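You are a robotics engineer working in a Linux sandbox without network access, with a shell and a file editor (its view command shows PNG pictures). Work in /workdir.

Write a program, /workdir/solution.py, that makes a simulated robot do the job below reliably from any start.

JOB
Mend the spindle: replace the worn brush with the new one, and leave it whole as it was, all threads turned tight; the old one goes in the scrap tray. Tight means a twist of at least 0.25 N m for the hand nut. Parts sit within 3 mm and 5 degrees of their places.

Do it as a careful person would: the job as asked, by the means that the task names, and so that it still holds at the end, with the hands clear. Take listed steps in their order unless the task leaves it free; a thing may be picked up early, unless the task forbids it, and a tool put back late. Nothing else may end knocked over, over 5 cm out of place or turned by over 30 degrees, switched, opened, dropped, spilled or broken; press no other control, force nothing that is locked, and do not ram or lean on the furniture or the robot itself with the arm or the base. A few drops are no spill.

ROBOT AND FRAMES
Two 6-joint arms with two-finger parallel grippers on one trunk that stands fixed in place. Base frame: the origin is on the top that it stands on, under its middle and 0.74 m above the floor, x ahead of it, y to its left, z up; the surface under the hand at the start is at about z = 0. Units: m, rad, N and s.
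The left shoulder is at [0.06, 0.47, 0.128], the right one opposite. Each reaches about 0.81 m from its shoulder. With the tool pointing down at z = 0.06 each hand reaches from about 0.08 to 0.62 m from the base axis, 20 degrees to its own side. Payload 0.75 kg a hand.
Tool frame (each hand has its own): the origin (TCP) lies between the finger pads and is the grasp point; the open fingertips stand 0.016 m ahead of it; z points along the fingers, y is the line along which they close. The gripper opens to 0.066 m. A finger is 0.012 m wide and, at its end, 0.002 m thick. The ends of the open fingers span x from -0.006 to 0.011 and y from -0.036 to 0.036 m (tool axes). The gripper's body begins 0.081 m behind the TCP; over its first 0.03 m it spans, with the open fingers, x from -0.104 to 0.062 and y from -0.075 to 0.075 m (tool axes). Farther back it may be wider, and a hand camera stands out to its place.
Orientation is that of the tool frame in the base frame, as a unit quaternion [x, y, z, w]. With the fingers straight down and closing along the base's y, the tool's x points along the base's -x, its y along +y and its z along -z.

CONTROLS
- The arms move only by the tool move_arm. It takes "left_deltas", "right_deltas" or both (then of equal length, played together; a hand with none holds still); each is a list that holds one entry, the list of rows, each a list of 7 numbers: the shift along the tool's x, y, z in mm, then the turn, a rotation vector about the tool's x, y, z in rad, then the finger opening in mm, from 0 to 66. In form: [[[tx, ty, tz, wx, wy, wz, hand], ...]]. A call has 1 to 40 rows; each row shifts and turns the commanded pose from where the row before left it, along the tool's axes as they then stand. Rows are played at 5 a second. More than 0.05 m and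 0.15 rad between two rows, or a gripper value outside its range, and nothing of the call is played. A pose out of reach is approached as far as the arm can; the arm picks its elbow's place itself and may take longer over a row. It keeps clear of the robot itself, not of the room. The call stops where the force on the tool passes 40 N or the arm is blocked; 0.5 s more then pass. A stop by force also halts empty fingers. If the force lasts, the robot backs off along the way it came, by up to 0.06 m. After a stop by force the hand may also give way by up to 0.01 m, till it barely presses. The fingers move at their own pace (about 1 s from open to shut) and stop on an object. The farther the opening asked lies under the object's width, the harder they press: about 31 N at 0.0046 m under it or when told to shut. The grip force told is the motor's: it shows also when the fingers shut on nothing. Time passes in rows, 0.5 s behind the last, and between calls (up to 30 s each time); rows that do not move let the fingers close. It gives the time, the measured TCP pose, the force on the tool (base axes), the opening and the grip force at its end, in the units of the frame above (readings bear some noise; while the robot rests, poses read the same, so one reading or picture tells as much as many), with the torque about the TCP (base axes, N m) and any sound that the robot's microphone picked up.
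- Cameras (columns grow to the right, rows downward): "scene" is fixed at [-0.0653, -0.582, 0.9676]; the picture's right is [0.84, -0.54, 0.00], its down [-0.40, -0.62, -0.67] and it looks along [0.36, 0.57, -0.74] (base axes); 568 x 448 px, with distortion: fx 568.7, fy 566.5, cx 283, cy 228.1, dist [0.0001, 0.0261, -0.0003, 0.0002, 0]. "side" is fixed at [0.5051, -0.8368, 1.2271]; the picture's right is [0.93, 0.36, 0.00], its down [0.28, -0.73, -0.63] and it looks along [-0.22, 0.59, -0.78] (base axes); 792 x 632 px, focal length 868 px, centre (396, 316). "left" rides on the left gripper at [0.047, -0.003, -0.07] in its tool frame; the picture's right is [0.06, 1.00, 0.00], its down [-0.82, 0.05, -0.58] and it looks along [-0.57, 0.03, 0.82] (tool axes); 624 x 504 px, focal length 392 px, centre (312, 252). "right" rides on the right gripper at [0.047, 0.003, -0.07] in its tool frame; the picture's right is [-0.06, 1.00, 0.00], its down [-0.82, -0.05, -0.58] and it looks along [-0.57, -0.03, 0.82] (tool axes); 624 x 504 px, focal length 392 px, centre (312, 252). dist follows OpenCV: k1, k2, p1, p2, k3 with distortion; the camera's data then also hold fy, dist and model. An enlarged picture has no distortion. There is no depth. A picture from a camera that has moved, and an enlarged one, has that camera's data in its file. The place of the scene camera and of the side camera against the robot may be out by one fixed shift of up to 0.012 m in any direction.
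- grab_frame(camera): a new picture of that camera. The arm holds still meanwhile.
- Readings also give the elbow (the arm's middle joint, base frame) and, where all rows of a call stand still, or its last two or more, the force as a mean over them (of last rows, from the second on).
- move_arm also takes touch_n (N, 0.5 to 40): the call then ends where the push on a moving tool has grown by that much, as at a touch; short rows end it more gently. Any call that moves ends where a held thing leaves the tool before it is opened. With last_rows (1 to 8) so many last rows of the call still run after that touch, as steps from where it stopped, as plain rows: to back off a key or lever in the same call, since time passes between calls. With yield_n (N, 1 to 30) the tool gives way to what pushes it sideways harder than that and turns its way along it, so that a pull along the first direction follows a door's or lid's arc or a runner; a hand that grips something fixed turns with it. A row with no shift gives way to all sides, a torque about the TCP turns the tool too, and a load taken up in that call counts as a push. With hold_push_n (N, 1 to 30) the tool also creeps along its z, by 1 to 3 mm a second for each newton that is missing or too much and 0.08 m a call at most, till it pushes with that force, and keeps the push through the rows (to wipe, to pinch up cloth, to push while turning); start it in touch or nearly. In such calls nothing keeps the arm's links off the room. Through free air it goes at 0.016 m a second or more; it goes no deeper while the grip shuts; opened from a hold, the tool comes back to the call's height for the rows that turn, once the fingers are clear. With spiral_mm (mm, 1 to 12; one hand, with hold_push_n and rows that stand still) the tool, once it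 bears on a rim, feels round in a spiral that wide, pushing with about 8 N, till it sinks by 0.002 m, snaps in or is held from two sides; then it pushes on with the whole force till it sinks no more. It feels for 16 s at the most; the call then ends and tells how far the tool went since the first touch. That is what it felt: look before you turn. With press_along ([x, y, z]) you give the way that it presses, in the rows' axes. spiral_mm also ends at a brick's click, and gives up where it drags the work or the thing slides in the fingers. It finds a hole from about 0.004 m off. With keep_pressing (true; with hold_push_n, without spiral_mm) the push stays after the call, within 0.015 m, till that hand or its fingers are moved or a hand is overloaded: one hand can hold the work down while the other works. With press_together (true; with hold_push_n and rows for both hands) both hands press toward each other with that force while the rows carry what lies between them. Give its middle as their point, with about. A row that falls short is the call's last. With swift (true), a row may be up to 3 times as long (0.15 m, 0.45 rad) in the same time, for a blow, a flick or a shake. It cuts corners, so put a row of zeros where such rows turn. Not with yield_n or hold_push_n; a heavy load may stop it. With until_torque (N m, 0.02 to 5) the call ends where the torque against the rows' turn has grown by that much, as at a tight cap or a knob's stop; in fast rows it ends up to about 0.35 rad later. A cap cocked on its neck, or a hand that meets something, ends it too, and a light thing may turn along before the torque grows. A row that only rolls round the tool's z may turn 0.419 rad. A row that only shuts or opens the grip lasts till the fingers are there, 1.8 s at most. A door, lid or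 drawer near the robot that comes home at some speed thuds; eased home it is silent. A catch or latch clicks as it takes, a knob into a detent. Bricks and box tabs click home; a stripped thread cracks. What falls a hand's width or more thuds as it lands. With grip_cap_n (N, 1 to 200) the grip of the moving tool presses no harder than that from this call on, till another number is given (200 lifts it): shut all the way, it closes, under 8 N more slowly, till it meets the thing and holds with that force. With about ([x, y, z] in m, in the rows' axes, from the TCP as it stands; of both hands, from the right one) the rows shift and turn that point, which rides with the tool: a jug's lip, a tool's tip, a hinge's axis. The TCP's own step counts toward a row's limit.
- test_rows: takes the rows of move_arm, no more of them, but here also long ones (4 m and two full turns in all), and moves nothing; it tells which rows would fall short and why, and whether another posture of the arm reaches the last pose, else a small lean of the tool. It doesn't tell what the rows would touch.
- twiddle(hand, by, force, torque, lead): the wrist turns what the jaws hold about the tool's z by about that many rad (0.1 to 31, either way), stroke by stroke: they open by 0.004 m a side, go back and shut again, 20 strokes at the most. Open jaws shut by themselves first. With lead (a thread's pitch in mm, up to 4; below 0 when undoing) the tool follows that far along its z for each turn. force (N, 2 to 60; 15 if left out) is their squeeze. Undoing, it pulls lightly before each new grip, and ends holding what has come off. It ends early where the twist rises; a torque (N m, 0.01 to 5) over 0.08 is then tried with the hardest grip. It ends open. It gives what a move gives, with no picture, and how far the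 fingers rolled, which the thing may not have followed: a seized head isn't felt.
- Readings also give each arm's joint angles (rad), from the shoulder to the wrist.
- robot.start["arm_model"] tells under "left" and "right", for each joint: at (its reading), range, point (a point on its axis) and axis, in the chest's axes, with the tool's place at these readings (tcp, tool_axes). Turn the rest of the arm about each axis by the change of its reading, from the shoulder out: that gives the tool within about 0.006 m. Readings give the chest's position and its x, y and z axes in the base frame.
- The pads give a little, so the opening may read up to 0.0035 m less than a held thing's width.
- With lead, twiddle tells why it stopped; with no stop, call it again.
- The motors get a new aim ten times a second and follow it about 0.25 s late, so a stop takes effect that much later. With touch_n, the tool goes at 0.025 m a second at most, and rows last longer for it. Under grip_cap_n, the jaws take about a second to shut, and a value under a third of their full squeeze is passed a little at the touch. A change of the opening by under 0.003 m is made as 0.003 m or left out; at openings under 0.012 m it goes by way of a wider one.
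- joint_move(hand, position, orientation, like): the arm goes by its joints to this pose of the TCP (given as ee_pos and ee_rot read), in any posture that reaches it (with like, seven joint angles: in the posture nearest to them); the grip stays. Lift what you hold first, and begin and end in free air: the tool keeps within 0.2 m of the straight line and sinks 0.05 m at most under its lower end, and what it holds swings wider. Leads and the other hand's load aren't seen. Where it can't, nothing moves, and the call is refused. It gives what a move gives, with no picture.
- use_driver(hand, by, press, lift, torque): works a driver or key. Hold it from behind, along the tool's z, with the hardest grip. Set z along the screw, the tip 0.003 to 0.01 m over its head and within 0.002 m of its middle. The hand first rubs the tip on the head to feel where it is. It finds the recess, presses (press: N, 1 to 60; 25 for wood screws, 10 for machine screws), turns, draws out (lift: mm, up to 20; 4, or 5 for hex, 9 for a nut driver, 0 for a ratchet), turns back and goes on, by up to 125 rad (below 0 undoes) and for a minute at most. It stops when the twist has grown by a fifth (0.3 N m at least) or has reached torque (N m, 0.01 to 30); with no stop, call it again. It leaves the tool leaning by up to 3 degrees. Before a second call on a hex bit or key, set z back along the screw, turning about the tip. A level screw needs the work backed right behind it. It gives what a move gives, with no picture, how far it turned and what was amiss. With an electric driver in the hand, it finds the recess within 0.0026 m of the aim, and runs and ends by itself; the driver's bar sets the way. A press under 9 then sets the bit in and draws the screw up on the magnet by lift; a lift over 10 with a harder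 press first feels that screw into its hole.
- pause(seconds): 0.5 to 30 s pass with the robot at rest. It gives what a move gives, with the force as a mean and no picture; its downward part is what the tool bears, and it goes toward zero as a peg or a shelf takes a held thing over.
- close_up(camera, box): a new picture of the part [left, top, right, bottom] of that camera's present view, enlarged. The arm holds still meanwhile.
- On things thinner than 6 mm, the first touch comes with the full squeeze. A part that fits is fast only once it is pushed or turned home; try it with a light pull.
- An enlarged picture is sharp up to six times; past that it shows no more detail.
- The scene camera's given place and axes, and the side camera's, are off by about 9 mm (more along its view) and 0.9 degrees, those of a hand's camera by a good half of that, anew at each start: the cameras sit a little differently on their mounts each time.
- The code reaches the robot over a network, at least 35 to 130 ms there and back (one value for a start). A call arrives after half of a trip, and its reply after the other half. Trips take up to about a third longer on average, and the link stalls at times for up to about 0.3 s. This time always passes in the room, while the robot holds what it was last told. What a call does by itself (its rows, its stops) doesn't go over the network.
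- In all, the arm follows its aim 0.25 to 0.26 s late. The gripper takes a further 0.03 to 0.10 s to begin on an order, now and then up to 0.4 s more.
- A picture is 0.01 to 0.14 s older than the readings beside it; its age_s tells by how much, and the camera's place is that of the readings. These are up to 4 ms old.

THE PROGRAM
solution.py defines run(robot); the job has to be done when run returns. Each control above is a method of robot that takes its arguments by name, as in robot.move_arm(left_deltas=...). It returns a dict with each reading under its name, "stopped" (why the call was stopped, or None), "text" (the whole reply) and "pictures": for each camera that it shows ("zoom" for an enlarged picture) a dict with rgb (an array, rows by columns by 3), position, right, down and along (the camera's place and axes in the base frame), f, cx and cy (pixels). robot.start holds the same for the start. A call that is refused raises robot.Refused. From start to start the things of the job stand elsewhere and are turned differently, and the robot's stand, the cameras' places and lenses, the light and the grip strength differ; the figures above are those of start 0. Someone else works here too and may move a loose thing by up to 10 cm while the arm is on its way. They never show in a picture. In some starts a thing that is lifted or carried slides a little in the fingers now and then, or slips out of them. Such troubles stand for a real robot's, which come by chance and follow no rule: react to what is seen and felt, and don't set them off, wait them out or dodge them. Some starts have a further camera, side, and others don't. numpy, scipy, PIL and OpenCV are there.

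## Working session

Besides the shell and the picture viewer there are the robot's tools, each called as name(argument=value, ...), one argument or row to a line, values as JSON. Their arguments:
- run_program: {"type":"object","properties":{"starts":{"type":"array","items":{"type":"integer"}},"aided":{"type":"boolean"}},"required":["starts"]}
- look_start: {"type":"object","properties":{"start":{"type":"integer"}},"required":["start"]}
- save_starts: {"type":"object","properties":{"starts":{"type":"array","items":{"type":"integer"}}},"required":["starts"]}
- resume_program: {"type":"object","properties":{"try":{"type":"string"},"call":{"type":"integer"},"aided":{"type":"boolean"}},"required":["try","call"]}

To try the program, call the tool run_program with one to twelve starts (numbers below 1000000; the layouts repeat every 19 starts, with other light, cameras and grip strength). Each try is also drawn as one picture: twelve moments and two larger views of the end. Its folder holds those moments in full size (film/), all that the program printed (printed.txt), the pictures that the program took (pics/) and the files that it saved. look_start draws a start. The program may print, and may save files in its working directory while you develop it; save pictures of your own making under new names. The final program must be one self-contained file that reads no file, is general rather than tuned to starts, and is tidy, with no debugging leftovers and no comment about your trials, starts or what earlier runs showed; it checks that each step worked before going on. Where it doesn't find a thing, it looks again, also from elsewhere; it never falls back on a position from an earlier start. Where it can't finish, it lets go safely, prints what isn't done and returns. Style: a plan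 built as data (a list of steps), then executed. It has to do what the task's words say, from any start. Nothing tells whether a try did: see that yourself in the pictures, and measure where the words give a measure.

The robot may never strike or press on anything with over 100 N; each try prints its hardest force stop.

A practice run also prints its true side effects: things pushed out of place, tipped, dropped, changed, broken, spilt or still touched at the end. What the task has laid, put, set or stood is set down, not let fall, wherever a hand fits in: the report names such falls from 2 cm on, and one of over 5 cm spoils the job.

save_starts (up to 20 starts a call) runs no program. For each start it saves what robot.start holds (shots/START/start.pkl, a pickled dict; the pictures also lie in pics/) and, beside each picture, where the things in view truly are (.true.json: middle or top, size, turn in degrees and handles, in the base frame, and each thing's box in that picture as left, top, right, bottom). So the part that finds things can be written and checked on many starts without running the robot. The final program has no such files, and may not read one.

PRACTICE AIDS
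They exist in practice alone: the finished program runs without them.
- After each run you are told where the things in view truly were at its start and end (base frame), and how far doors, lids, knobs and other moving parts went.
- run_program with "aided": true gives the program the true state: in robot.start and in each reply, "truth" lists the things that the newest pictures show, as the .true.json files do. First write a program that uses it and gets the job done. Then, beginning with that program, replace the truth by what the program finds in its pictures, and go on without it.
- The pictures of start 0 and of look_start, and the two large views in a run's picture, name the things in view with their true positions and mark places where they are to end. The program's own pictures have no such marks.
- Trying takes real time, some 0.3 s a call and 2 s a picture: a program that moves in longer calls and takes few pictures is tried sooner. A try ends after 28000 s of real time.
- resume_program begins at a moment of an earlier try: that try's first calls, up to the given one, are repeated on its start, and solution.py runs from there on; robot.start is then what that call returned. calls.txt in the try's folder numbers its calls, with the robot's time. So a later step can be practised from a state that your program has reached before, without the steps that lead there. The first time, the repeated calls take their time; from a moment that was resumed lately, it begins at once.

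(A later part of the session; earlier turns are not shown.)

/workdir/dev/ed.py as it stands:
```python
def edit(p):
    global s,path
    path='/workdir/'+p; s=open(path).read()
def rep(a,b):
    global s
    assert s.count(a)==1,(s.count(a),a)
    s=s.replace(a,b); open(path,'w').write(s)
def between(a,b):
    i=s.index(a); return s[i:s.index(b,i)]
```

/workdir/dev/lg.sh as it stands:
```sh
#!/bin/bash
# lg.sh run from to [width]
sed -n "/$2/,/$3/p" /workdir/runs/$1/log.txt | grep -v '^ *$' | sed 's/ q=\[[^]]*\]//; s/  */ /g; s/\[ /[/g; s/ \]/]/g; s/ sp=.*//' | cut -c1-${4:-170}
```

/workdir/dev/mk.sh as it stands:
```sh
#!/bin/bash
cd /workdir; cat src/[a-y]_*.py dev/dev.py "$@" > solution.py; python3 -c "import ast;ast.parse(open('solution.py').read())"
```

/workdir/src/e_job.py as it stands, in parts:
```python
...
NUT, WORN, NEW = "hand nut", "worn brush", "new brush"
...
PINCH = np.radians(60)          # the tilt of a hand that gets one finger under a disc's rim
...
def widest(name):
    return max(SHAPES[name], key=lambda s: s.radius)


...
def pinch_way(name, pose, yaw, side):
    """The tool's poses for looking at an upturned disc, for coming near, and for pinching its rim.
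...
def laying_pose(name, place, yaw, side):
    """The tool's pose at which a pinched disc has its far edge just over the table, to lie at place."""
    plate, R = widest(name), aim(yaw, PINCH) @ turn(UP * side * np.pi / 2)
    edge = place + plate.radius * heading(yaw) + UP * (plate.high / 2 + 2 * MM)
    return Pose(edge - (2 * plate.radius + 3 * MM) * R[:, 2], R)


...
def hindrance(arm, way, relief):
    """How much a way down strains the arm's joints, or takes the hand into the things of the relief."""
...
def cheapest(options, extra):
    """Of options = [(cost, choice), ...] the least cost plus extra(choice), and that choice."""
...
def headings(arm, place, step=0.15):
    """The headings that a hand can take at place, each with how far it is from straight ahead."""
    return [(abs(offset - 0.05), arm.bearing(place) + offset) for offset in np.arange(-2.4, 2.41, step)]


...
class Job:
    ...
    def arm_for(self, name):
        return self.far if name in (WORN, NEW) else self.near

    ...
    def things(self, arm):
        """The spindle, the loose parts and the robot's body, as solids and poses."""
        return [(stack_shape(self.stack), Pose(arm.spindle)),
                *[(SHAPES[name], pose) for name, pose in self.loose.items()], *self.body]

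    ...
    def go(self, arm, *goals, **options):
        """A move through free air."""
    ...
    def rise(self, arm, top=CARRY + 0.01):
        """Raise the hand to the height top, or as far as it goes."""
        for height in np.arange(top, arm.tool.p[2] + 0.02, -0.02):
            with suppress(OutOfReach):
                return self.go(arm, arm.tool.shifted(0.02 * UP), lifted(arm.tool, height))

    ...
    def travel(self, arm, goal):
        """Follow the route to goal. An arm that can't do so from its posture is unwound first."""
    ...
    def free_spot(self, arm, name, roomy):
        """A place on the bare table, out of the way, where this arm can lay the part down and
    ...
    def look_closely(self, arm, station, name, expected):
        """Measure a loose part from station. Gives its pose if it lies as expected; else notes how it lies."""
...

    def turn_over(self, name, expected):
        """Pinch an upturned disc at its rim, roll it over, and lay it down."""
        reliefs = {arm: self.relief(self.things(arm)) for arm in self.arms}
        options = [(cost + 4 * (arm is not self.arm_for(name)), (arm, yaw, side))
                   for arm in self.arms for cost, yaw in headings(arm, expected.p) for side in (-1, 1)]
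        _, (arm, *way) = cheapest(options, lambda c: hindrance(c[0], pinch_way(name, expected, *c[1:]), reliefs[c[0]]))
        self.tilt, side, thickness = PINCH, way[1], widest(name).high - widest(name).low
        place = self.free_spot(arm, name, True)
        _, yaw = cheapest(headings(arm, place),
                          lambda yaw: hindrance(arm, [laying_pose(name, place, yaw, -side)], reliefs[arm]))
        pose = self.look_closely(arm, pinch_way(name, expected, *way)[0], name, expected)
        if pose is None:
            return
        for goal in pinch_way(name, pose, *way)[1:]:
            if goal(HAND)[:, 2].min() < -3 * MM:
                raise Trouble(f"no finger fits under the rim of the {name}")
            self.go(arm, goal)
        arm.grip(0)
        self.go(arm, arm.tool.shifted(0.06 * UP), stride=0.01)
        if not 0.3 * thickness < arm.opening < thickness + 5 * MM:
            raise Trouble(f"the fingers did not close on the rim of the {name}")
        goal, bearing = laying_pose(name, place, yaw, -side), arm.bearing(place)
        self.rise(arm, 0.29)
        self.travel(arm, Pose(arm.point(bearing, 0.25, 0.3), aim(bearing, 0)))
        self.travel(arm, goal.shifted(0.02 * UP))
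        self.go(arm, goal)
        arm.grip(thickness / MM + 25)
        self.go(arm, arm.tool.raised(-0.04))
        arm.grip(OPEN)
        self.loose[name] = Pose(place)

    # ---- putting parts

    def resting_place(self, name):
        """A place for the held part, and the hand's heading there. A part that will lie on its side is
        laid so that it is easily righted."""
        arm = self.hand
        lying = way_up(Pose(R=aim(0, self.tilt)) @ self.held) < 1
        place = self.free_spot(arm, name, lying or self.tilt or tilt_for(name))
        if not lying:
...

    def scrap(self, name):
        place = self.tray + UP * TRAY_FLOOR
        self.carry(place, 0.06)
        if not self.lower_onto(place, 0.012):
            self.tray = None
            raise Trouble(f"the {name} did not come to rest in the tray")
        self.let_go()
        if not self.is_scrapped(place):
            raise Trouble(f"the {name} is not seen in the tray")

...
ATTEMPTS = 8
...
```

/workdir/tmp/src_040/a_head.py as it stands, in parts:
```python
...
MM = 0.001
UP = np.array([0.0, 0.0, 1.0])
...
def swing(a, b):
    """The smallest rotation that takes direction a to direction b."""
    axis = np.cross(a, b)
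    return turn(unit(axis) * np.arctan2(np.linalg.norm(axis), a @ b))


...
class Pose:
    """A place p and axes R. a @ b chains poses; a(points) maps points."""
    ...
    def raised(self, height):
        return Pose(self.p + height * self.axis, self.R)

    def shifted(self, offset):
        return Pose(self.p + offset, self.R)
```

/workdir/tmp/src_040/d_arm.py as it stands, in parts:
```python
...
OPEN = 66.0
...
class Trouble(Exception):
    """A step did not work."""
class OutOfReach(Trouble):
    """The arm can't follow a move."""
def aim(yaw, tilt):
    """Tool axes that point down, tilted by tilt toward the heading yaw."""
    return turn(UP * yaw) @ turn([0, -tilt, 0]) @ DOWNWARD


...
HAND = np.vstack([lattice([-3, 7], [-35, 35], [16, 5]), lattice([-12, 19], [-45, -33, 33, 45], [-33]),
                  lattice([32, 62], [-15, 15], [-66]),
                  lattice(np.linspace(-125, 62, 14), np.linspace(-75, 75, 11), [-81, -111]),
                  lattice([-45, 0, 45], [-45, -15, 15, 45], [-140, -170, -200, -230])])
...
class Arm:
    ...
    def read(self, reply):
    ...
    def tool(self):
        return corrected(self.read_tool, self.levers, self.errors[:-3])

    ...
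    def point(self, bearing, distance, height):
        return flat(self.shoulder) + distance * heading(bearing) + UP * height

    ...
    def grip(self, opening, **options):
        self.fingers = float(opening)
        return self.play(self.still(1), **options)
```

```bash
cd /workdir && dev/lg.sh 042_start7 '== 5 take off the spacer' 'call 322' 170 | tail -32; echo; dev/lg.sh 042_start0 'DROP spacer' 'call 315' 150 | grep -v 'grasp \|bear_down' | head -50
```

```text
== 5 take off the spacer (call 291)
 L travel t=715 p=[217.9 163. 147.2] F=[-1. -0. 2.] Tz=0.09 o=66.0 miss [0.1 1.5 1.4] 0.3
 #51 see_spindle share=0.88 n=292 p=[281.8 104.9 0.5] d=[-1.3 0.8 0.5] lean=[-0.45 0.34]
 #52 is_seated share=0.88 n=123 p=[280.5 106.1 71.7] d=[-0.8 0.8 0.5] lean=[-0.53 0.17]
 L grasp@S t=718 p=[-2.4 2.9 115.5] F=[-2. 4. -1.] Tz=0.07 o=66.0 miss [0.9 0.1 0.7] 0.3
 L grasp@S t=719 p=[-4.5 1.6 99.3] F=[-0. -1. 2.] Tz=0.11 o=66.0 miss [-1.2 -1.3 -0.5] 0.6
 L grasp@S t=720 p=[-2.3 4.3 91.7] F=[0. -1. 2.] Tz=0.13 o=66.0 miss [1. 1.4 -0.] 0.2
 L grasp settle@S t=721 p=[-3.1 3.7 89.9] F=[-1. 1. 2.] Tz=0.06 o=66.0 miss [0.2 0.8 0.1] 0.3
 L close_on grip@S t=722 p=[-3.5 3.6 89.7] F=[-1. 2. 3.] Tz=0.07 o=39.2 
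 L draw_off*@S t=726 p=[-0.6 1. 194.8] F=[0. -1. -4.] Tz=-0.07 o=39.2 miss [-0.2 0.7 -1.2] 0.4
 #53 see_held share=0.97 n=125 p=[283.9 103.9 193.7] d=[2. -1.3 -1.1] lean=[-0.27 0.41]
 L travel* t=733 p=[251.2 506.9 181.] F=[1. -0. 1.] Tz=0.00 o=39.2 miss [3.1 -2.9 0.8] 0.7
 L s_lay* t=735 p=[181.6 496.1 25.6] F=[7. -0. 0.] Tz=-0.04 o=39.2 miss [3. 0.9 0.5] 0.2
 L s_lay grip t=736 p=[186.8 497.1 55.3] F=[4. 1. -1.] Tz=0.02 o=66.0 
 L s_lay t=738 p=[255.9 511.6 201.3] F=[1. 1. -2.] Tz=0.01 o=66.0 miss [0.3 0.4 1.3] 0.3
DROP spacer -> None
!! Trying to take off the spacer: staged. (call 308)
 L rise t=740 p=[255.4 510.8 241.2] F=[-0. 0. -2.] Tz=0.01 o=66.0 miss [-0.6 -0.8 -0.8] 0.5
 L travel t=742 p=[255.9 511. 332.3] F=[-2. -1. -3.] Tz=0.04 o=66.0 miss [0.4 -0.8 2.3] 0.1
 L travel t=748 p=[255.2 512.9 298.5] F=[0. -0. 0.] Tz=0.00 o=66.0 miss [-0.1 0.2 -1.5] 0.3
 #54 identify like=0.87 up=1.00 share=1.00 n=121 p=[216.9 504.9 15.1] d=[-2.6 -0.1 15.1] lean=[4.66 -1.46]
 L travel t=770 p=[230.4 507.8 115.2] F=[1. 0. 2.] Tz=0.00 o=66.0 miss [-0.4 -0.2 0.1] 0.1
 #55 see_loose share=1.00 n=112 p=[216. 504.1 5.3] d=[-0.9 -0.8 -9.7] lean=[2.16 0.2]
 L grasp t=773 p=[219.7 504.6 47.2] F=[3. 1. -0.] Tz=-0.03 o=66.0 miss [-0.1 -0.4 -1.2] 0.4
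 L grasp t=774 p=[219.8 504.5 34.4] F=[0. 1. 3.] Tz=0.02 o=66.0 miss [-0. -0.4 1.] 0.7
 L grasp t=775 p=[219.1 504.9 25.5] F=[2. -0. 2.] Tz=0.03 o=66.0 miss [-0.7 -0. 0.1] 0.3
 L grasp settle t=776 p=[220.6 504.8 22.7] F=[0. 1. 2.] Tz=0.08 o=66.0 miss [0.8 -0.1 -0.7] 0.2
 L close_on grip t=777 p=[220.6 504.8 22.6] F=[0. 0. 2.] Tz=0.02 o=39.0 
 L pull_out* t=778 p=[254.9 512.8 54.6] F=[-3. -0. -2.] Tz=0.00 o=39.0 miss [-0. 0.4 -0.1] 0.3
 L travel* t=783 p=[388.3 435.4 219.] F=[-1. -0. -1.] Tz=0.02 o=0.0 stopped in row 16 (left hand): the held thing left the tool; the commanded pose is now the measured on
 heard: thud | stopped in row 16 (left hand): the held thing left the tool; the commanded pose is now the measured one miss [-51.7 5.3 179.] 0.4
!! Trying to take off the spacer: the spacer slipped out of the fingers. (call 322)

DROP spacer -> ([162, 619, 19], 90, 181)
!! Trying to take off the spacer: staged. (call 242)
 L rise t=550 p=[241.5 550.6 241.1] F=[-2. -1. -4.] Tz=0.01 o=66.0 miss [-0.4 -0.3 -0.9] 0.1
 L travel t=552 p=[243. 551.6 329.4] F=[-2. -1. -3.] Tz=0.02 o=66.0 miss [0.5 -0. -0.6] 0.3
 L travel t=558 p=[181.6 629.3 330.5] F=[-2. -2. -3.] Tz=0.03 o=66.0 miss [0.7 0.1 0.5] 0.2
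 L travel t=565 p=[175.3 632.6 299.5] F=[0. -0. 2.] Tz=-0.01 o=66.0 miss [-0.2 -0.6 -0.5] 0.3
 #44 identify like=0.73 up=0.00 share=0.84 n=92 p=[168.8 614.1 22.] d=[5.7 -1.7 22.] lean=[-55.79 13.05]
 L travel t=575 p=[168.7 626.8 101.7] F=[0. 0. 2.] Tz=0.03 o=66.0 miss [-0.1 -0.8 -1.1] 0.2
 #45 see_loose share=0.94 n=81 p=[168.8 614.1 15.3] d=[-0. 0.1 -6.7] lean=[-55.88 12.65]
 #46 identify like=0.78 up=-0.01 share=0.95 n=82 p=[155. 617.3 15.7] d=[-5.6 1.3 12.9] lean=[55.88 -12.67]
 L close_on grip t=589 p=[164.4 620.6 14.3] F=[0. 0. -1.] Tz=0.05 o=13.7 
 L pull_out* t=590 p=[184.4 651.6 48.] F=[-2. -3. -2.] Tz=0.00 o=13.7 miss [0.6 2.9 1.6] 0.8
 L travel* t=606 p=[190.9 7.3 37.6] F=[1. -1. 1.] Tz=-0.04 o=13.7 miss [0.9 2.3 -2.4] 0.4
 L lower_onto* t=608 p=[190.8 5.3 14.8] F=[0. -1. 1.] Tz=-0.07 o=13.7 miss [0.8 0.3 -0.3] 0.3
 L let_go grip t=614 p=[196.6 6.2 14.] F=[1. -1. 2.] Tz=-0.04 o=66.0 
 L let_go t=615 p=[196.5 6.6 40.6] F=[1. -2. -3.] Tz=0.08 o=66.0 miss [-0.1 0.4 1.7] 0.4
 GRIP spacer up=0 at [191. 4. 0.] axis [-0.56 0.83 0.01] -> left yaw-b 0.32 tilt 52 -38 cost 0.3
 L travel t=621 p=[135.1 86.3 101.3] F=[-1. -0. 2.] Tz=0.12 o=66.0 miss [-0.6 0.3 1.3] 0.8
 #47 see_loose share=0.69 n=107 p=[191.2 0.4 19.9] d=[-4.6 3.2 0.7] lean=[-11.04 56.21]
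 #48 identify like=0.68 up=0.02 share=0.72 n=112 p=[191.2 0.4 19.9] d=[0.1 -3.7 19.9] lean=[-11. 56.22]
!! Trying to take off the spacer: the left hand can't reach [0.17 0.05 0.06]. (call 268)
 L rise t=645 p=[136. 85.8 241.1] F=[0. -1. -4.] Tz=-0.08 o=66.0 miss [0.9 -0.6 -0.9] 0.3
 L travel t=648 p=[112.9 276.6 330.2] F=[-1. 2. -3.] Tz=0.02 o=66.0 miss [-1.2 -0.9 0.2] 0.5
 L travel t=654 p=[161.3 103.5 298.5] F=[-1. 4. -3.] Tz=-0.03 o=66.0 miss [-1.7 -0.7 -1.5] 0.2
 #49 identify like=0.66 up=0.00 share=0.85 n=134 p=[191.7 1. 26.8] d=[1.6 -6.9 26.8] lean=[-11.32 56.17]
 GRIP spacer up=0 at [190. 9. 8.] axis [-0.2 0.98 0.] -> left yaw-b -0.08 tilt 0 0.0 cost 4.1
 L travel t=662 p=[186.4 30.2 109.] F=[-0. -0. 2.] Tz=0.01 o=66.0 miss [0.3 1.4 1.4] 0.2
 #50 see_loose share=0.84 n=132 p=[193.1 -1.2 21.3] d=[1.4 -2.3 -5.4] lean=[-11.35 56.16]
 #51 identify like=0.66 up=0.00 share=0.84 n=132 p=[193.1 -1.2 21.3] d=[3. -10.4 13.8] lean=[-11.33 56.16]
 L close_on grip t=676 p=[190.2 5.2 19.2] F=[-0. -1. 2.] Tz=0.00 o=36.5 
 L pick_up* t=677 p=[189. 7.7 39.1] F=[1. -1. -4.] Tz=-0.04 o=36.5 miss [-0.9 1.1 -3.] 0.5
 L travel* t=683 p=[130.7 44. 42.5] F=[0. 0. 1.] Tz=0.00 o=36.5 miss [0.8 -1. 2.5] 0.5
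 L lower_onto* t=685 p=[129.6 45.7 15.9] F=[1. -2. 1.] Tz=0.02 o=36.5 miss [-0.4 0.7 0.9] 0.4
 L let_go grip t=690 p=[129.9 45.8 18.1] F=[-0. 1. 2.] Tz=0.01 o=66.0 
 L let_go t=691 p=[130.9 42. 44.7] F=[1. 1. -3.] Tz=0.00 o=66.0 miss [1. -3.8 1.6] 0.4
 GRIP spacer up=0 at [130. 46. 0.] axis [-0.45 0.89 -0.] -> left yaw-b 0.29 tilt 52 -38 cost 0.3
 L travel t=696 p=[83.9 134.2 101.8] F=[-2. -1. 2.] Tz=0.10 o=66.0 miss [-1.7 0.3 1.8] 0.6
 #52 see_loose share=0.67 n=107 p=[132. 40.8 20.8] d=[-1.5 2.7 1.6] lean=[-25.56 51.27]
 #53 identify like=0.68 up=0.01 share=0.68 n=109 p=[132. 40.8 20.8] d=[2.2 -4.8 20.8] lean=[-25.59 51.25]
 L close_on grip t=728 p=[126.5 51.9 19.7] F=[0. 0. 3.] Tz=-0.07 o=36.4 
 L pick_up* t=729 p=[126.2 50.6 41.3] F=[0. -0. -5.] Tz=0.09 o=36.4 miss [-2.1 2.3 -0.4] 0.9
 L travel* t=733 p=[131. 45.3 37.4] F=[-2. 6. 0.] Tz=0.04 o=36.4 miss [0.9 0.3 -2.6] 0.4
 L lower_onto* t=735 p=[130.2 44.8 13.6] F=[-1. 2. 0.] Tz=0.02 o=36.4 miss [0.2 -0.3 -1.4] 0.5
 L let_go grip t=739 p=[128.2 44.9 13.8] F=[0. -0. 2.] Tz=-0.06 o=66.0 
 L let_go t=740 p=[128.9 44.4 36.7] F=[1. -1. -3.] Tz=0.02 o=66.0 miss [0.7 -0.5 -2.2] 0.6
 GRIP spacer up=1 at [130. 45. 0.] axis [-0. -0. 1.] -> left yaw-b 0.45 tilt 42 None cost 0.4
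 L travel t=745 p=[79.3 114.9 101.9] F=[-0. 0. 2.] Tz=0.15 o=66.0 miss [-0.9 -0.6 1.9] 0.9
 #54 see_loose share=0.88 n=144 p=[126.1 48.8 2.1] d=[-4.1 4.3 2.1] lean=[-0.24 0.18]
 L close_on grip t=752 p=[123.2 52.8 19.9] F=[-0. 1. 4.] Tz=0.01 o=39.1 
 L pick_up* t=753 p=[125.2 48.7 40.3] F=[0. -1. -5.] Tz=-0.12 o=39.1 miss [-0.6 -0.6 -1.1] 0.4
```

```bash
cd /workdir && dev/lg.sh 042_start9 'DROP hand nut' 'call 170' 170 | grep -v 'grasp \|bear_down' | head -70; echo; dev/lg.sh 042_start3 'DROP hand nut' 'call 119' 150 | grep -v 'bear_down' | tail -22;  echo; dev/lg.sh 042_start18 'DROP hand nut' 'call 134' 150 | grep -v 'bear_down' | tail -14
```

```text
DROP hand nut -> ([166, 550, 19], 90, 133)
!! Trying to take off the hand nut: staged. (call 86)
 L rise t=187 p=[242.4 551.4 243.] F=[-2. -1. -3.] Tz=0.01 o=65.6 miss [-1.2 0.2 1.] 0.2
 L travel t=189 p=[244.6 549.3 329.] F=[-2. -1. -3.] Tz=-0.04 o=65.6 miss [1.8 -1.7 -1.] 0.2
 L travel t=199 p=[182.1 629.3 329.4] F=[-1. -2. -4.] Tz=0.01 o=65.6 miss [0.5 0.5 -0.6] 0.1
 L travel t=212 p=[213.9 598.2 300.9] F=[-2. -2. -4.] Tz=0.02 o=65.6 miss [-0.8 1.6 0.9] 0.1
 #14 identify like=0.67 up=0.01 share=0.98 n=170 p=[181.9 556.3 23.3] d=[8.9 -6.2 23.3] lean=[-49.89 28.16]
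 L travel t=221 p=[182.2 570.5 105.9] F=[0. 0. 2.] Tz=-0.03 o=65.6 miss [0. -0.9 1.5] 0.3
 #15 see_loose share=0.94 n=101 p=[180.3 555.5 18.2] d=[-1.6 -0.7 -5.] lean=[-49.87 28.21]
 #16 identify like=0.76 up=-0.00 share=0.94 n=101 p=[180.3 555.6 18.2] d=[9.1 -6.8 13.8] lean=[-49.88 28.2]
 L close_on grip t=232 p=[172.1 563.8 20.2] F=[0. 1. 2.] Tz=0.02 o=20.5 
 L pull_out* t=233 p=[201. 588.2 50.1] F=[-2. -1. -2.] Tz=-0.02 o=20.3 miss [0.7 1. 0.9] 0.1
 L travel* t=242 p=[380.8 504.1 39.2] F=[-2. -1. 0.] Tz=0.00 o=20.3 miss [0.8 -0.9 -0.8] 0.2
 L lower_onto* t=244 p=[379.5 504.8 15.8] F=[1. 0. 2.] Tz=-0.01 o=20.3 miss [-0.5 -0.2 0.9] 0.4
 L let_go grip t=250 p=[380.9 506.5 19.8] F=[-0. -0. 2.] Tz=0.04 o=65.8 
 L let_go t=251 p=[380.5 506.8 44.1] F=[1. 1. -3.] Tz=0.06 o=65.8 miss [-0.4 0.3 -0.7] 0.2
 GRIP hand nut up=0 at [380. 505. 0.] axis [-0.88 0.48 -0.] -> left yaw-b -0.59 tilt 52 -38 cost 0.7
 L travel t=259 p=[293.5 551.2 100.6] F=[1. 1. 2.] Tz=-0.15 o=65.8 miss [0.6 -1. 0.6] 0.4
 #17 see_loose share=0.93 n=154 p=[377.2 490.7 18.1] d=[-13.1 -8. -1.] lean=[-37.06 43.69]
 #18 identify like=0.79 up=0.01 share=0.93 n=154 p=[377.2 490.7 18.1] d=[-2.3 -13.9 18.1] lean=[-37.06 43.7]
 L close_on grip t=270 p=[366.6 502.7 19.2] F=[0. 1. 2.] Tz=-0.06 o=37.8 
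 L pick_up* t=271 p=[369.3 499.3 38.4] F=[-1. -1. -4.] Tz=0.08 o=37.8 miss [0.2 -0.6 -0.8] 0.5
 L travel* t=275 p=[379. 505.8 41.5] F=[-5. -0. -1.] Tz=0.04 o=37.8 miss [-1. 0.8 1.5] 0.2
 L lower_onto* t=277 p=[379.8 503.9 14.6] F=[1. 0. 0.] Tz=-0.02 o=37.8 miss [-0.2 -1.1 -0.4] 0.4
 L let_go grip t=283 p=[379.6 503. 12.4] F=[-0. 0. 2.] Tz=0.03 o=65.8 
 L let_go t=284 p=[379.7 502.4 36.4] F=[-0. 0. -3.] Tz=0.01 o=65.8 miss [0.1 -0.6 -1.] 0.3
 GRIP hand nut up=1 at [380. 503. 0.] axis [0. 0. 1.] -> left yaw-b 0.01 tilt 0 None cost 0.0
 L travel t=288 p=[360.2 500.9 103.] F=[1. 1. 2.] Tz=0.02 o=65.8 miss [0.4 0.1 3.] 0.4
 #19 see_loose share=0.99 n=158 p=[378. 503.6 -1.3] d=[-1.7 0.6 -1.3] lean=[0.23 0.04]
 #20 fit_nut share=0.99 n=158 p=[378. 503.6 -1.3] d=[-0. -0. 0.] lean=[0.22 0.05]
 #21 fit_nut share=1.00 n=159 p=[378. 503.6 -1.3] d=[-0. 0. 0.] lean=[0.22 0.03]
 #22 fit_nut share=0.99 n=158 p=[378. 503.6 -1.3] d=[-0. 0. 0.] lean=[0.23 0.03]
 L close_on grip t=294 p=[378.2 503. 19.] F=[0. 0. 1.] Tz=-0.01 o=37.8 
 L pick_up* t=296 p=[376.4 502.6 38.4] F=[0. -0. -3.] Tz=0.01 o=37.8 miss [-2.3 -0.4 -1.3] 0.2
 L travel* t=301 p=[287.4 375.2 107.3] F=[-1. -0. 0.] Tz=0.00 o=0.0 stopped in row 19 (left hand): the held thing left the tool; the commanded pose is now the measured on
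 heard: thud | stopped in row 19 (left hand): the held thing left the tool; the commanded pose is now the measured one miss [2.4 0.2 67.3] 0.2
!! Trying to take off the hand nut: the hand nut slipped out of the fingers. (call 130)
 L regain grip t=302 p=[287. 375.4 126.6] F=[-1. 0. 0.] Tz=0.00 o=65.4 
 L rise t=304 p=[289.1 375.5 240.5] F=[0. 0. -3.] Tz=0.02 o=65.4 miss [2.2 0.1 -1.5] 0.3
 L travel t=306 p=[244.2 393.9 329.9] F=[0. 0. -2.] Tz=-0.03 o=65.4 miss [-0.3 0.8 -0.1] 0.6
 L travel t=319 p=[415.3 193.7 301.8] F=[-4. 2. -4.] Tz=-0.01 o=65.4 miss [-0.1 -0.5 1.8] 0.5
 #23 identify like=-0.07 up=1.00 share=0.00 n=0 p=[593.5 56. 0.] d=[0. 0. 0.] lean=[0. 0.]
 L travel t=345 p=[257.3 492.3 327.3] F=[-2. -0. -3.] Tz=0.03 o=65.4 miss [-1.5 1.3 -2.7] 0.2
 L travel t=356 p=[237.4 562.8 299.5] F=[-2. -2. -3.] Tz=-0.01 o=65.4 miss [1.1 -1.3 -0.5] 0.3
 #24 identify like=0.28 up=1.00 share=0.00 n=0 p=[158.5 522.6 0.] d=[0. 0. 0.] lean=[0. 0.]
 L travel t=378 p=[441.4 707. 299.5] F=[-4. -3. -3.] Tz=0.00 o=65.4 miss [-0.5 -0.8 -0.5] 0.4
 #25 identify like=0.01 up=1.00 share=0.00 n=0 p=[614.7 815.4 0.] d=[0. 0. 0.] lean=[0. 0.]
 L travel t=385 p=[256.8 432.5 299.5] F=[-2. 0. -3.] Tz=0.03 o=65.4 miss [0.9 2. -0.5] 0.3
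 #26 identify like=0.56 up=0.01 share=0.79 n=172 p=[196.2 443.2 23.3] d=[10.5 -1.5 23.3] lean=[-57.24 2.48]
 L travel t=408 p=[196.7 439. 104.9] F=[1. -0. 2.] Tz=0.01 o=65.4 miss [-1. -1.8 0.5] 0.2
 #27 see_loose share=0.94 n=168 p=[194.6 444.5 19.7] d=[-1.6 1.3 -3.6] lean=[-57.23 2.59]
 #28 identify like=0.70 up=0.01 share=0.94 n=168 p=[194.6 444.5 19.7] d=[10.7 0.8 15.3] lean=[-57.23 2.59]
 L close_on grip t=424 p=[188.3 443.9 20.7] F=[-1. 0. -0.] Tz=0.05 o=39.4 
 L pull_out* t=425 p=[221.7 435.9 50.8] F=[-3. 1. -1.] Tz=0.02 o=39.4 miss [0.2 -0.9 -0.] 0.3
 L travel* t=434 p=[380.1 505.4 39.5] F=[1. 0. 2.] Tz=-0.01 o=39.4 miss [0.1 0.4 -0.5] 0.5
 L lower_onto* t=435 p=[379.4 504.5 15.8] F=[0. -1. 1.] Tz=-0.08 o=39.4 miss [-0.6 -0.4 0.9] 0.2
 L let_go grip t=442 p=[384.3 508.4 19.5] F=[1. 0. 2.] Tz=0.03 o=65.9 
 L let_go t=443 p=[385.4 508.7 43.2] F=[-0. -1. -4.] Tz=0.06 o=65.9 miss [1.1 0.3 -1.3] 0.4
 GRIP hand nut up=0 at [380. 504. 0.] axis [-0.65 -0.76 0.02] -> left yaw-b 0.74 tilt 52 -38 cost 0.7
 L travel t=450 p=[314.3 429.6 101.6] F=[0. -0. 1.] Tz=0.04 o=65.9 miss [-1.7 0.6 1.6] 0.2
 #29 see_loose share=0.93 n=141 p=[387.6 512.3 19.6] d=[-0.2 -1.6 0.8] lean=[-37.78 -43.07]
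 #30 identify like=0.77 up=0.00 share=0.94 n=142 p=[387.6 512.3 19.6] d=[7.8 7.8 19.6] lean=[-37.8 -43.06]
 L close_on grip t=464 p=[375.3 501.2 17.7] F=[-2. 1. 0.] Tz=0.02 o=37.8 
 L pick_up* t=465 p=[377.4 503.2 41.7] F=[-0. -0. -4.] Tz=-0.03 o=37.8 miss [-0.6 -1.1 1.] 0.4
 L travel* t=467 p=[381.2 505.5 35.5] F=[3. -0. 1.] Tz=0.01 o=0.0 stopped in row 8 (left hand): the held thing left the tool; the commanded pose is now the measured one m
!! Trying to take off the hand nut: the hand nut slipped out of the fingers. (call 170)

 L grasp t=232 p=[187.2 509.4 44.9] F=[3. 1. -1.] Tz=0.00 o=65.9 miss [0.1 -0.8 -0.9] 0.4
 L grasp t=233 p=[187.5 510.7 31.1] F=[1. 0. 2.] Tz=0.02 o=65.9 miss [0.4 0.4 0.3] 0.4
 L grasp t=234 p=[186.2 510.3 22.7] F=[0. 0. 2.] Tz=0.04 o=65.9 miss [-0.9 0.1 -0.1] 0.2
 L grasp settle t=235 p=[186.3 510.4 20.5] F=[-0. -0. 1.] Tz=-0.04 o=65.9 miss [-0.8 0.1 -0.3] 0.3
 L close_on grip t=237 p=[186.5 510.3 20.3] F=[0. 0. 5.] Tz=0.03 o=37.8 
 L pull_out* t=238 p=[220.6 521.6 50.6] F=[-4. -0. -1.] Tz=-0.01 o=37.8 miss [-0.9 0.8 0.] 0.2
 L travel* t=245 p=[358.8 344.3 40.9] F=[0. -1. 1.] Tz=0.04 o=37.8 miss [-1.2 -0.6 0.9] 0.4
 L lower_onto* t=247 p=[359.4 345.3 14.6] F=[0. 0. 2.] Tz=0.03 o=37.8 miss [-0.6 0.3 -0.4] 0.3
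 L let_go grip t=253 p=[361.2 342.2 18.] F=[1. -1. 2.] Tz=0.02 o=65.9 
 L let_go t=254 p=[360.6 343. 42.3] F=[1. -0. -3.] Tz=-0.02 o=65.9 miss [-0.6 0.7 -0.7] 0.6
 GRIP hand nut up=1 at [360. 346. 0.] axis [0. -0. 1.] -> left yaw-b 0.02 tilt 0 None cost 0.0
 L travel t=259 p=[341.9 352.3 101.1] F=[1. -0. 2.] Tz=-0.01 o=65.9 miss [0.9 -0.7 1.1] 0.5
 #22 see_loose share=1.00 n=160 p=[359.6 345.4 -0.2] d=[-0. -0.2 -0.2] lean=[0.35 0.16]
 #23 fit_nut share=1.00 n=160 p=[359.6 345.4 -0.2] d=[0. -0. -0.] lean=[0.36 0.16]
 #24 fit_nut share=1.00 n=160 p=[359.6 345.4 -0.2] d=[0. 0. 0.] lean=[0.34 0.16]
 #25 fit_nut share=1.00 n=160 p=[359.6 345.4 -0.2] d=[-0. -0. 0.] lean=[0.37 0.18]
 L grasp t=261 p=[359.9 346. 45.] F=[0. -0. 2.] Tz=0.02 o=65.9 miss [-0. 0.6 0.] 0.4
 L grasp t=262 p=[359.5 346.2 30.] F=[0. 0. 2.] Tz=-0.03 o=65.9 miss [-0.4 0.8 0.] 0.1
 L grasp t=263 p=[360.1 345.7 21.1] F=[-0. 1. 1.] Tz=-0.02 o=65.9 miss [0.2 0.3 -0.9] 0.3
 L close_on grip t=265 p=[359.5 346.2 20.8] F=[-0. -0. 1.] Tz=-0.03 o=0.0 
 L close_on grip t=266 p=[359.5 346.2 20.8] F=[-0. 0. 2.] Tz=-0.02 o=65.9 
!! Trying to take off the hand nut: the fingers did not close on the hand nut. (call 119)

 GRIP hand nut up=1 at [381. 523. 0.] axis [-0. -0.01 1.] -> left yaw-b -0.19 tilt 0 None cost 0.2
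 L travel t=292 p=[359.4 523.4 99.] F=[0. -1. 1.] Tz=-0.04 o=65.8 miss [-1.5 -0.1 -1.] 0.4
 #25 see_loose share=0.99 n=158 p=[380.8 524.7 0.2] d=[-0.2 1.5 0.2] lean=[0.1 -0.18]
 #26 fit_nut share=0.99 n=158 p=[380.8 524.7 0.2] d=[0. -0. -0.] lean=[0.1 -0.18]
 #27 fit_nut share=0.99 n=157 p=[380.8 524.7 0.2] d=[0. 0. -0.] lean=[0.1 -0.21]
 #28 fit_nut share=0.99 n=158 p=[380.8 524.7 0.2] d=[0. -0. -0.] lean=[0.1 -0.17]
 L grasp t=294 p=[379.6 524.8 45.3] F=[0. 0. 2.] Tz=0.01 o=65.8 miss [-1.1 0.4 0.1] 0.2
 L grasp t=296 p=[381.5 524.6 30.6] F=[0. 0. 1.] Tz=-0.03 o=65.8 miss [0.8 0.2 0.5] 0.2
 L grasp t=297 p=[379.6 524.2 22.2] F=[0. 0. 2.] Tz=-0.02 o=65.8 miss [-1.1 -0.2 0.] 0.5
 L grasp settle t=298 p=[378.8 523.3 18.9] F=[-2. -0. 2.] Tz=-0.03 o=65.8 miss [-1.9 -1.1 -1.3] 0.7
 L grasp settle t=299 p=[380.5 524.7 18.6] F=[0. -0. -2.] Tz=0.01 o=65.8 miss [-0.3 0.2 -1.6] 0.3
 L close_on grip t=300 p=[381.8 525. 18.7] F=[1. -0. -1.] Tz=-0.03 o=0.0 
 L close_on grip t=302 p=[381.8 525.1 18.7] F=[1. 0. -1.] Tz=0.01 o=66.0 
!! Trying to take off the hand nut: the fingers did not close on the hand nut. (call 134)
```

```bash
cd /workdir && cat > tmp/p.py <<'E'
exec(open('/workdir/dev/ed.py').read())
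edit('src/e_job.py')
rep(between('    def turn_over(self, name, expected):','    # ---- putting parts'),'''    def turn_over(self, name, expected):
        """Pinch an upturned disc at its rim, roll it over, and lay it down."""
        reliefs = {arm: self.relief(self.things(arm)) for arm in self.arms}
        options = [(cost + 4 * (arm is not self.arm_for(name)), (arm, yaw, side))
                   for arm in self.arms for cost, yaw in headings(arm, expected.p) for side in (-1, 1)]
        _, (arm, yaw, side) = cheapest(options, lambda choice: hindrance(
            choice[0], pinch_way(name, expected, *choice[1:]), reliefs[choice[0]]))
        self.tilt = PINCH
        place = self.free_spot(arm, name, True)
        pose = self.look_closely(arm, pinch_way(name, expected, yaw, side)[0], name, expected)
        if pose:
            self.pinch(arm, name, pose, pinch_way(name, pose, yaw, side)[1:])
            self.lay_flat(arm, name, place, -side)

    def pinch(self, arm, name, pose, way):
        """Come along this way, close the fingers on the rim of the disc that lies at pose, and lift it."""
        plate = widest(name)
        thickness = plate.high - plate.low
        for goal in way:
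            if goal(HAND)[:, 2].min() < -3 * MM:
                raise Trouble(f"no finger fits under the rim of the {name}")
            self.go(arm, goal)
        arm.grip(0)
        self.go(arm, arm.tool.shifted(0.06 * UP), stride=0.01)
        if not 0.3 * thickness < arm.opening < thickness + 5 * MM:
            self.go(arm, way[-1])
            raise Trouble(f"the fingers did not close on the rim of the {name}")
        self.hand, self.part, self.tilt, self.width = arm, name, 0.0, arm.opening
        axis = np.array([0, np.sign(pose.axis @ arm.tool.R[:, 1]), 0])
        self.held = Pose(UP * (plate.radius + 3 * MM), swing(UP, axis)).raised(-plate.high / 2)

''')
rep('''    def scrap(self, name):''','''    def lay_flat(self, arm, name, place, side):
        """Lay the pinched disc down at place, with the wrist rolled to this side."""
        bearing, relief = arm.bearing(place), self.relief(self.things(arm))
        self.rise(arm, 0.29)
        self.travel(arm, Pose(arm.point(bearing, 0.25, 0.3), aim(bearing, 0)))
        _, yaw = cheapest(headings(arm, place),
                          lambda yaw: hindrance(arm, [laying_pose(name, place, yaw, side)], relief))
        goal = laying_pose(name, place, yaw, side)
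        self.travel(arm, goal.shifted(0.02 * UP))
        self.go(arm, goal)
        self.hand, self.loose[name] = None, Pose(place)
        arm.grip(arm.opening / MM + 25)
        self.go(arm, arm.tool.raised(-0.04))
        arm.grip(OPEN)

    def scrap(self, name):''')
E
python3 tmp/p.py; cat dev/e11.py; grep -n "turn_over t=390" -A3 runs/042_start7/log.txt; grep -n "turn_over  *t=390" -A3 runs/042_start7/log.txt
```

```text
# make discs lie upside down, then recover them
def truth_of(job,name):
    for cam in ('scene','side','left','right'):
        try: t=tru(job.robot.grab_frame(camera=cam),name)
        except job.robot.Refused: continue
        if t: return [round(v*1000) for v in t['centre']],t.get('tilt')
def upset(job,name):
    if name not in job.loose: job.find_again(name)
    job.last_place=job.loose[name].p; arm=job.arm_for(name); pose=job.loose.pop(name); job.stand_back(job.other(arm))
    job.yaw=job.approach(arm,pose.p,SLANT); job.travel(arm,view_pose(pose.p,0.1,job.yaw,SLANT))
    pose=job.see_loose(arm,name,pose.p,0.02,pose)
    if pose is None: raise Trouble('gone')
    job.grasp(arm,name,pose,SLANT)
    job.go(arm,arm.tool.shifted(0.04*UP))
    place=job.free_spot(arm,name,True); b=arm.bearing(place)
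    job.travel(arm,Pose(arm.point(b,0.25,0.25),aim(b,0)))
    relief=job.relief(job.things(arm)); h=0.068
    way=lambda yaw:[Pose(place+UP*h,aim(yaw,-1.1)),Pose(place+UP*h+0.06*heading(yaw),aim(yaw,-1.1))]
    _,yaw=cheapest(headings(arm,place),lambda yaw: hindrance(arm,way(yaw),relief))
    job.travel(arm,way(yaw)[0]); job.hand=None; arm.grip(OPEN); job.go(arm,way(yaw)[1],stride=0.01); job.stand_back(arm)
    job.last_place=place; m=f'UPSET {name} {truth_of(job,name)}'; log(m); builtins.print(m)
def after(job,name):
    m=f'AFTER {name} {truth_of(job,name)}'; log(m); builtins.print(m)
def test(name):
    return [(f'upset {name}',upset,name),(f'recover {name}',Job.bring,name,Job.lay_aside),(f'after {name}',after,name)]
PLAN[:]=PLAN[:1]+test(NEW)+PLAN[1:3]+test('clamp flange')+PLAN[3:4]+test('cotton mop')+PLAN[4:5]+test('felt disc')
ALL[:]=PLAN; ATTEMPTS=2
_a2=attempt
def attempt(job,what,*a):
    ok=_a2(job,what,*a)
    if not ok: job.regain()
    return ok or what.startswith(('upset','recover'))
185:  L turn_over              t=390 p=[378.8 312.9  99.7] F=[ 0.  0. -5.] Tz=-0.06 o=3.2 q=[ 1.78  0.72 -0.74]  miss [-1.  -1.1  0. ] 0.6
186-  L rise                   t=392 p=[378.5 312.7 289.6] F=[ 0. -1. -3.] Tz=0.11 o=3.2 q=[1.   0.9  0.33]  miss [-0.3 -0.1 -0.4] 0.2
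187-  L travel                 t=396 p=[283.8 356.4 300.1] F=[-3.  1. -4.] Tz=0.00 o=3.2 q=[0.03 1.81 0.01]  miss [1.7 0.8 0.1] 0.2
188-!! Trying to take off the clamp flange: the left hand can't reach [0.38 0.32 0.24]. (call 172)
```

```bash
cd /workdir && cat > dev/e14.py <<'E'

# force the fallback of lay_flat once per try
_lf=Job.lay_flat; FORCED=[]
def f_lf(job,arm,name,place,side):
    pick=[NEW,'clamp flange','cotton mop','felt disc'][int(abs(job.robot.start['left_ee_pos'][0]*1e4))%4]
    if name==pick and not FORCED:
        FORCED.append(1); b=arm.bearing(place); job.rise(arm,0.29); job.travel(arm,Pose(arm.point(b,0.25,0.3),aim(b,0))); raise OutOfReach('forced')
    _lf(job,arm,name,place,side)
Job.lay_flat=f_lf; ATTEMPTS=4
E
dev/mk.sh dev/e7.py dev/e11.py dev/e14.py
```

```text
(no output)
```

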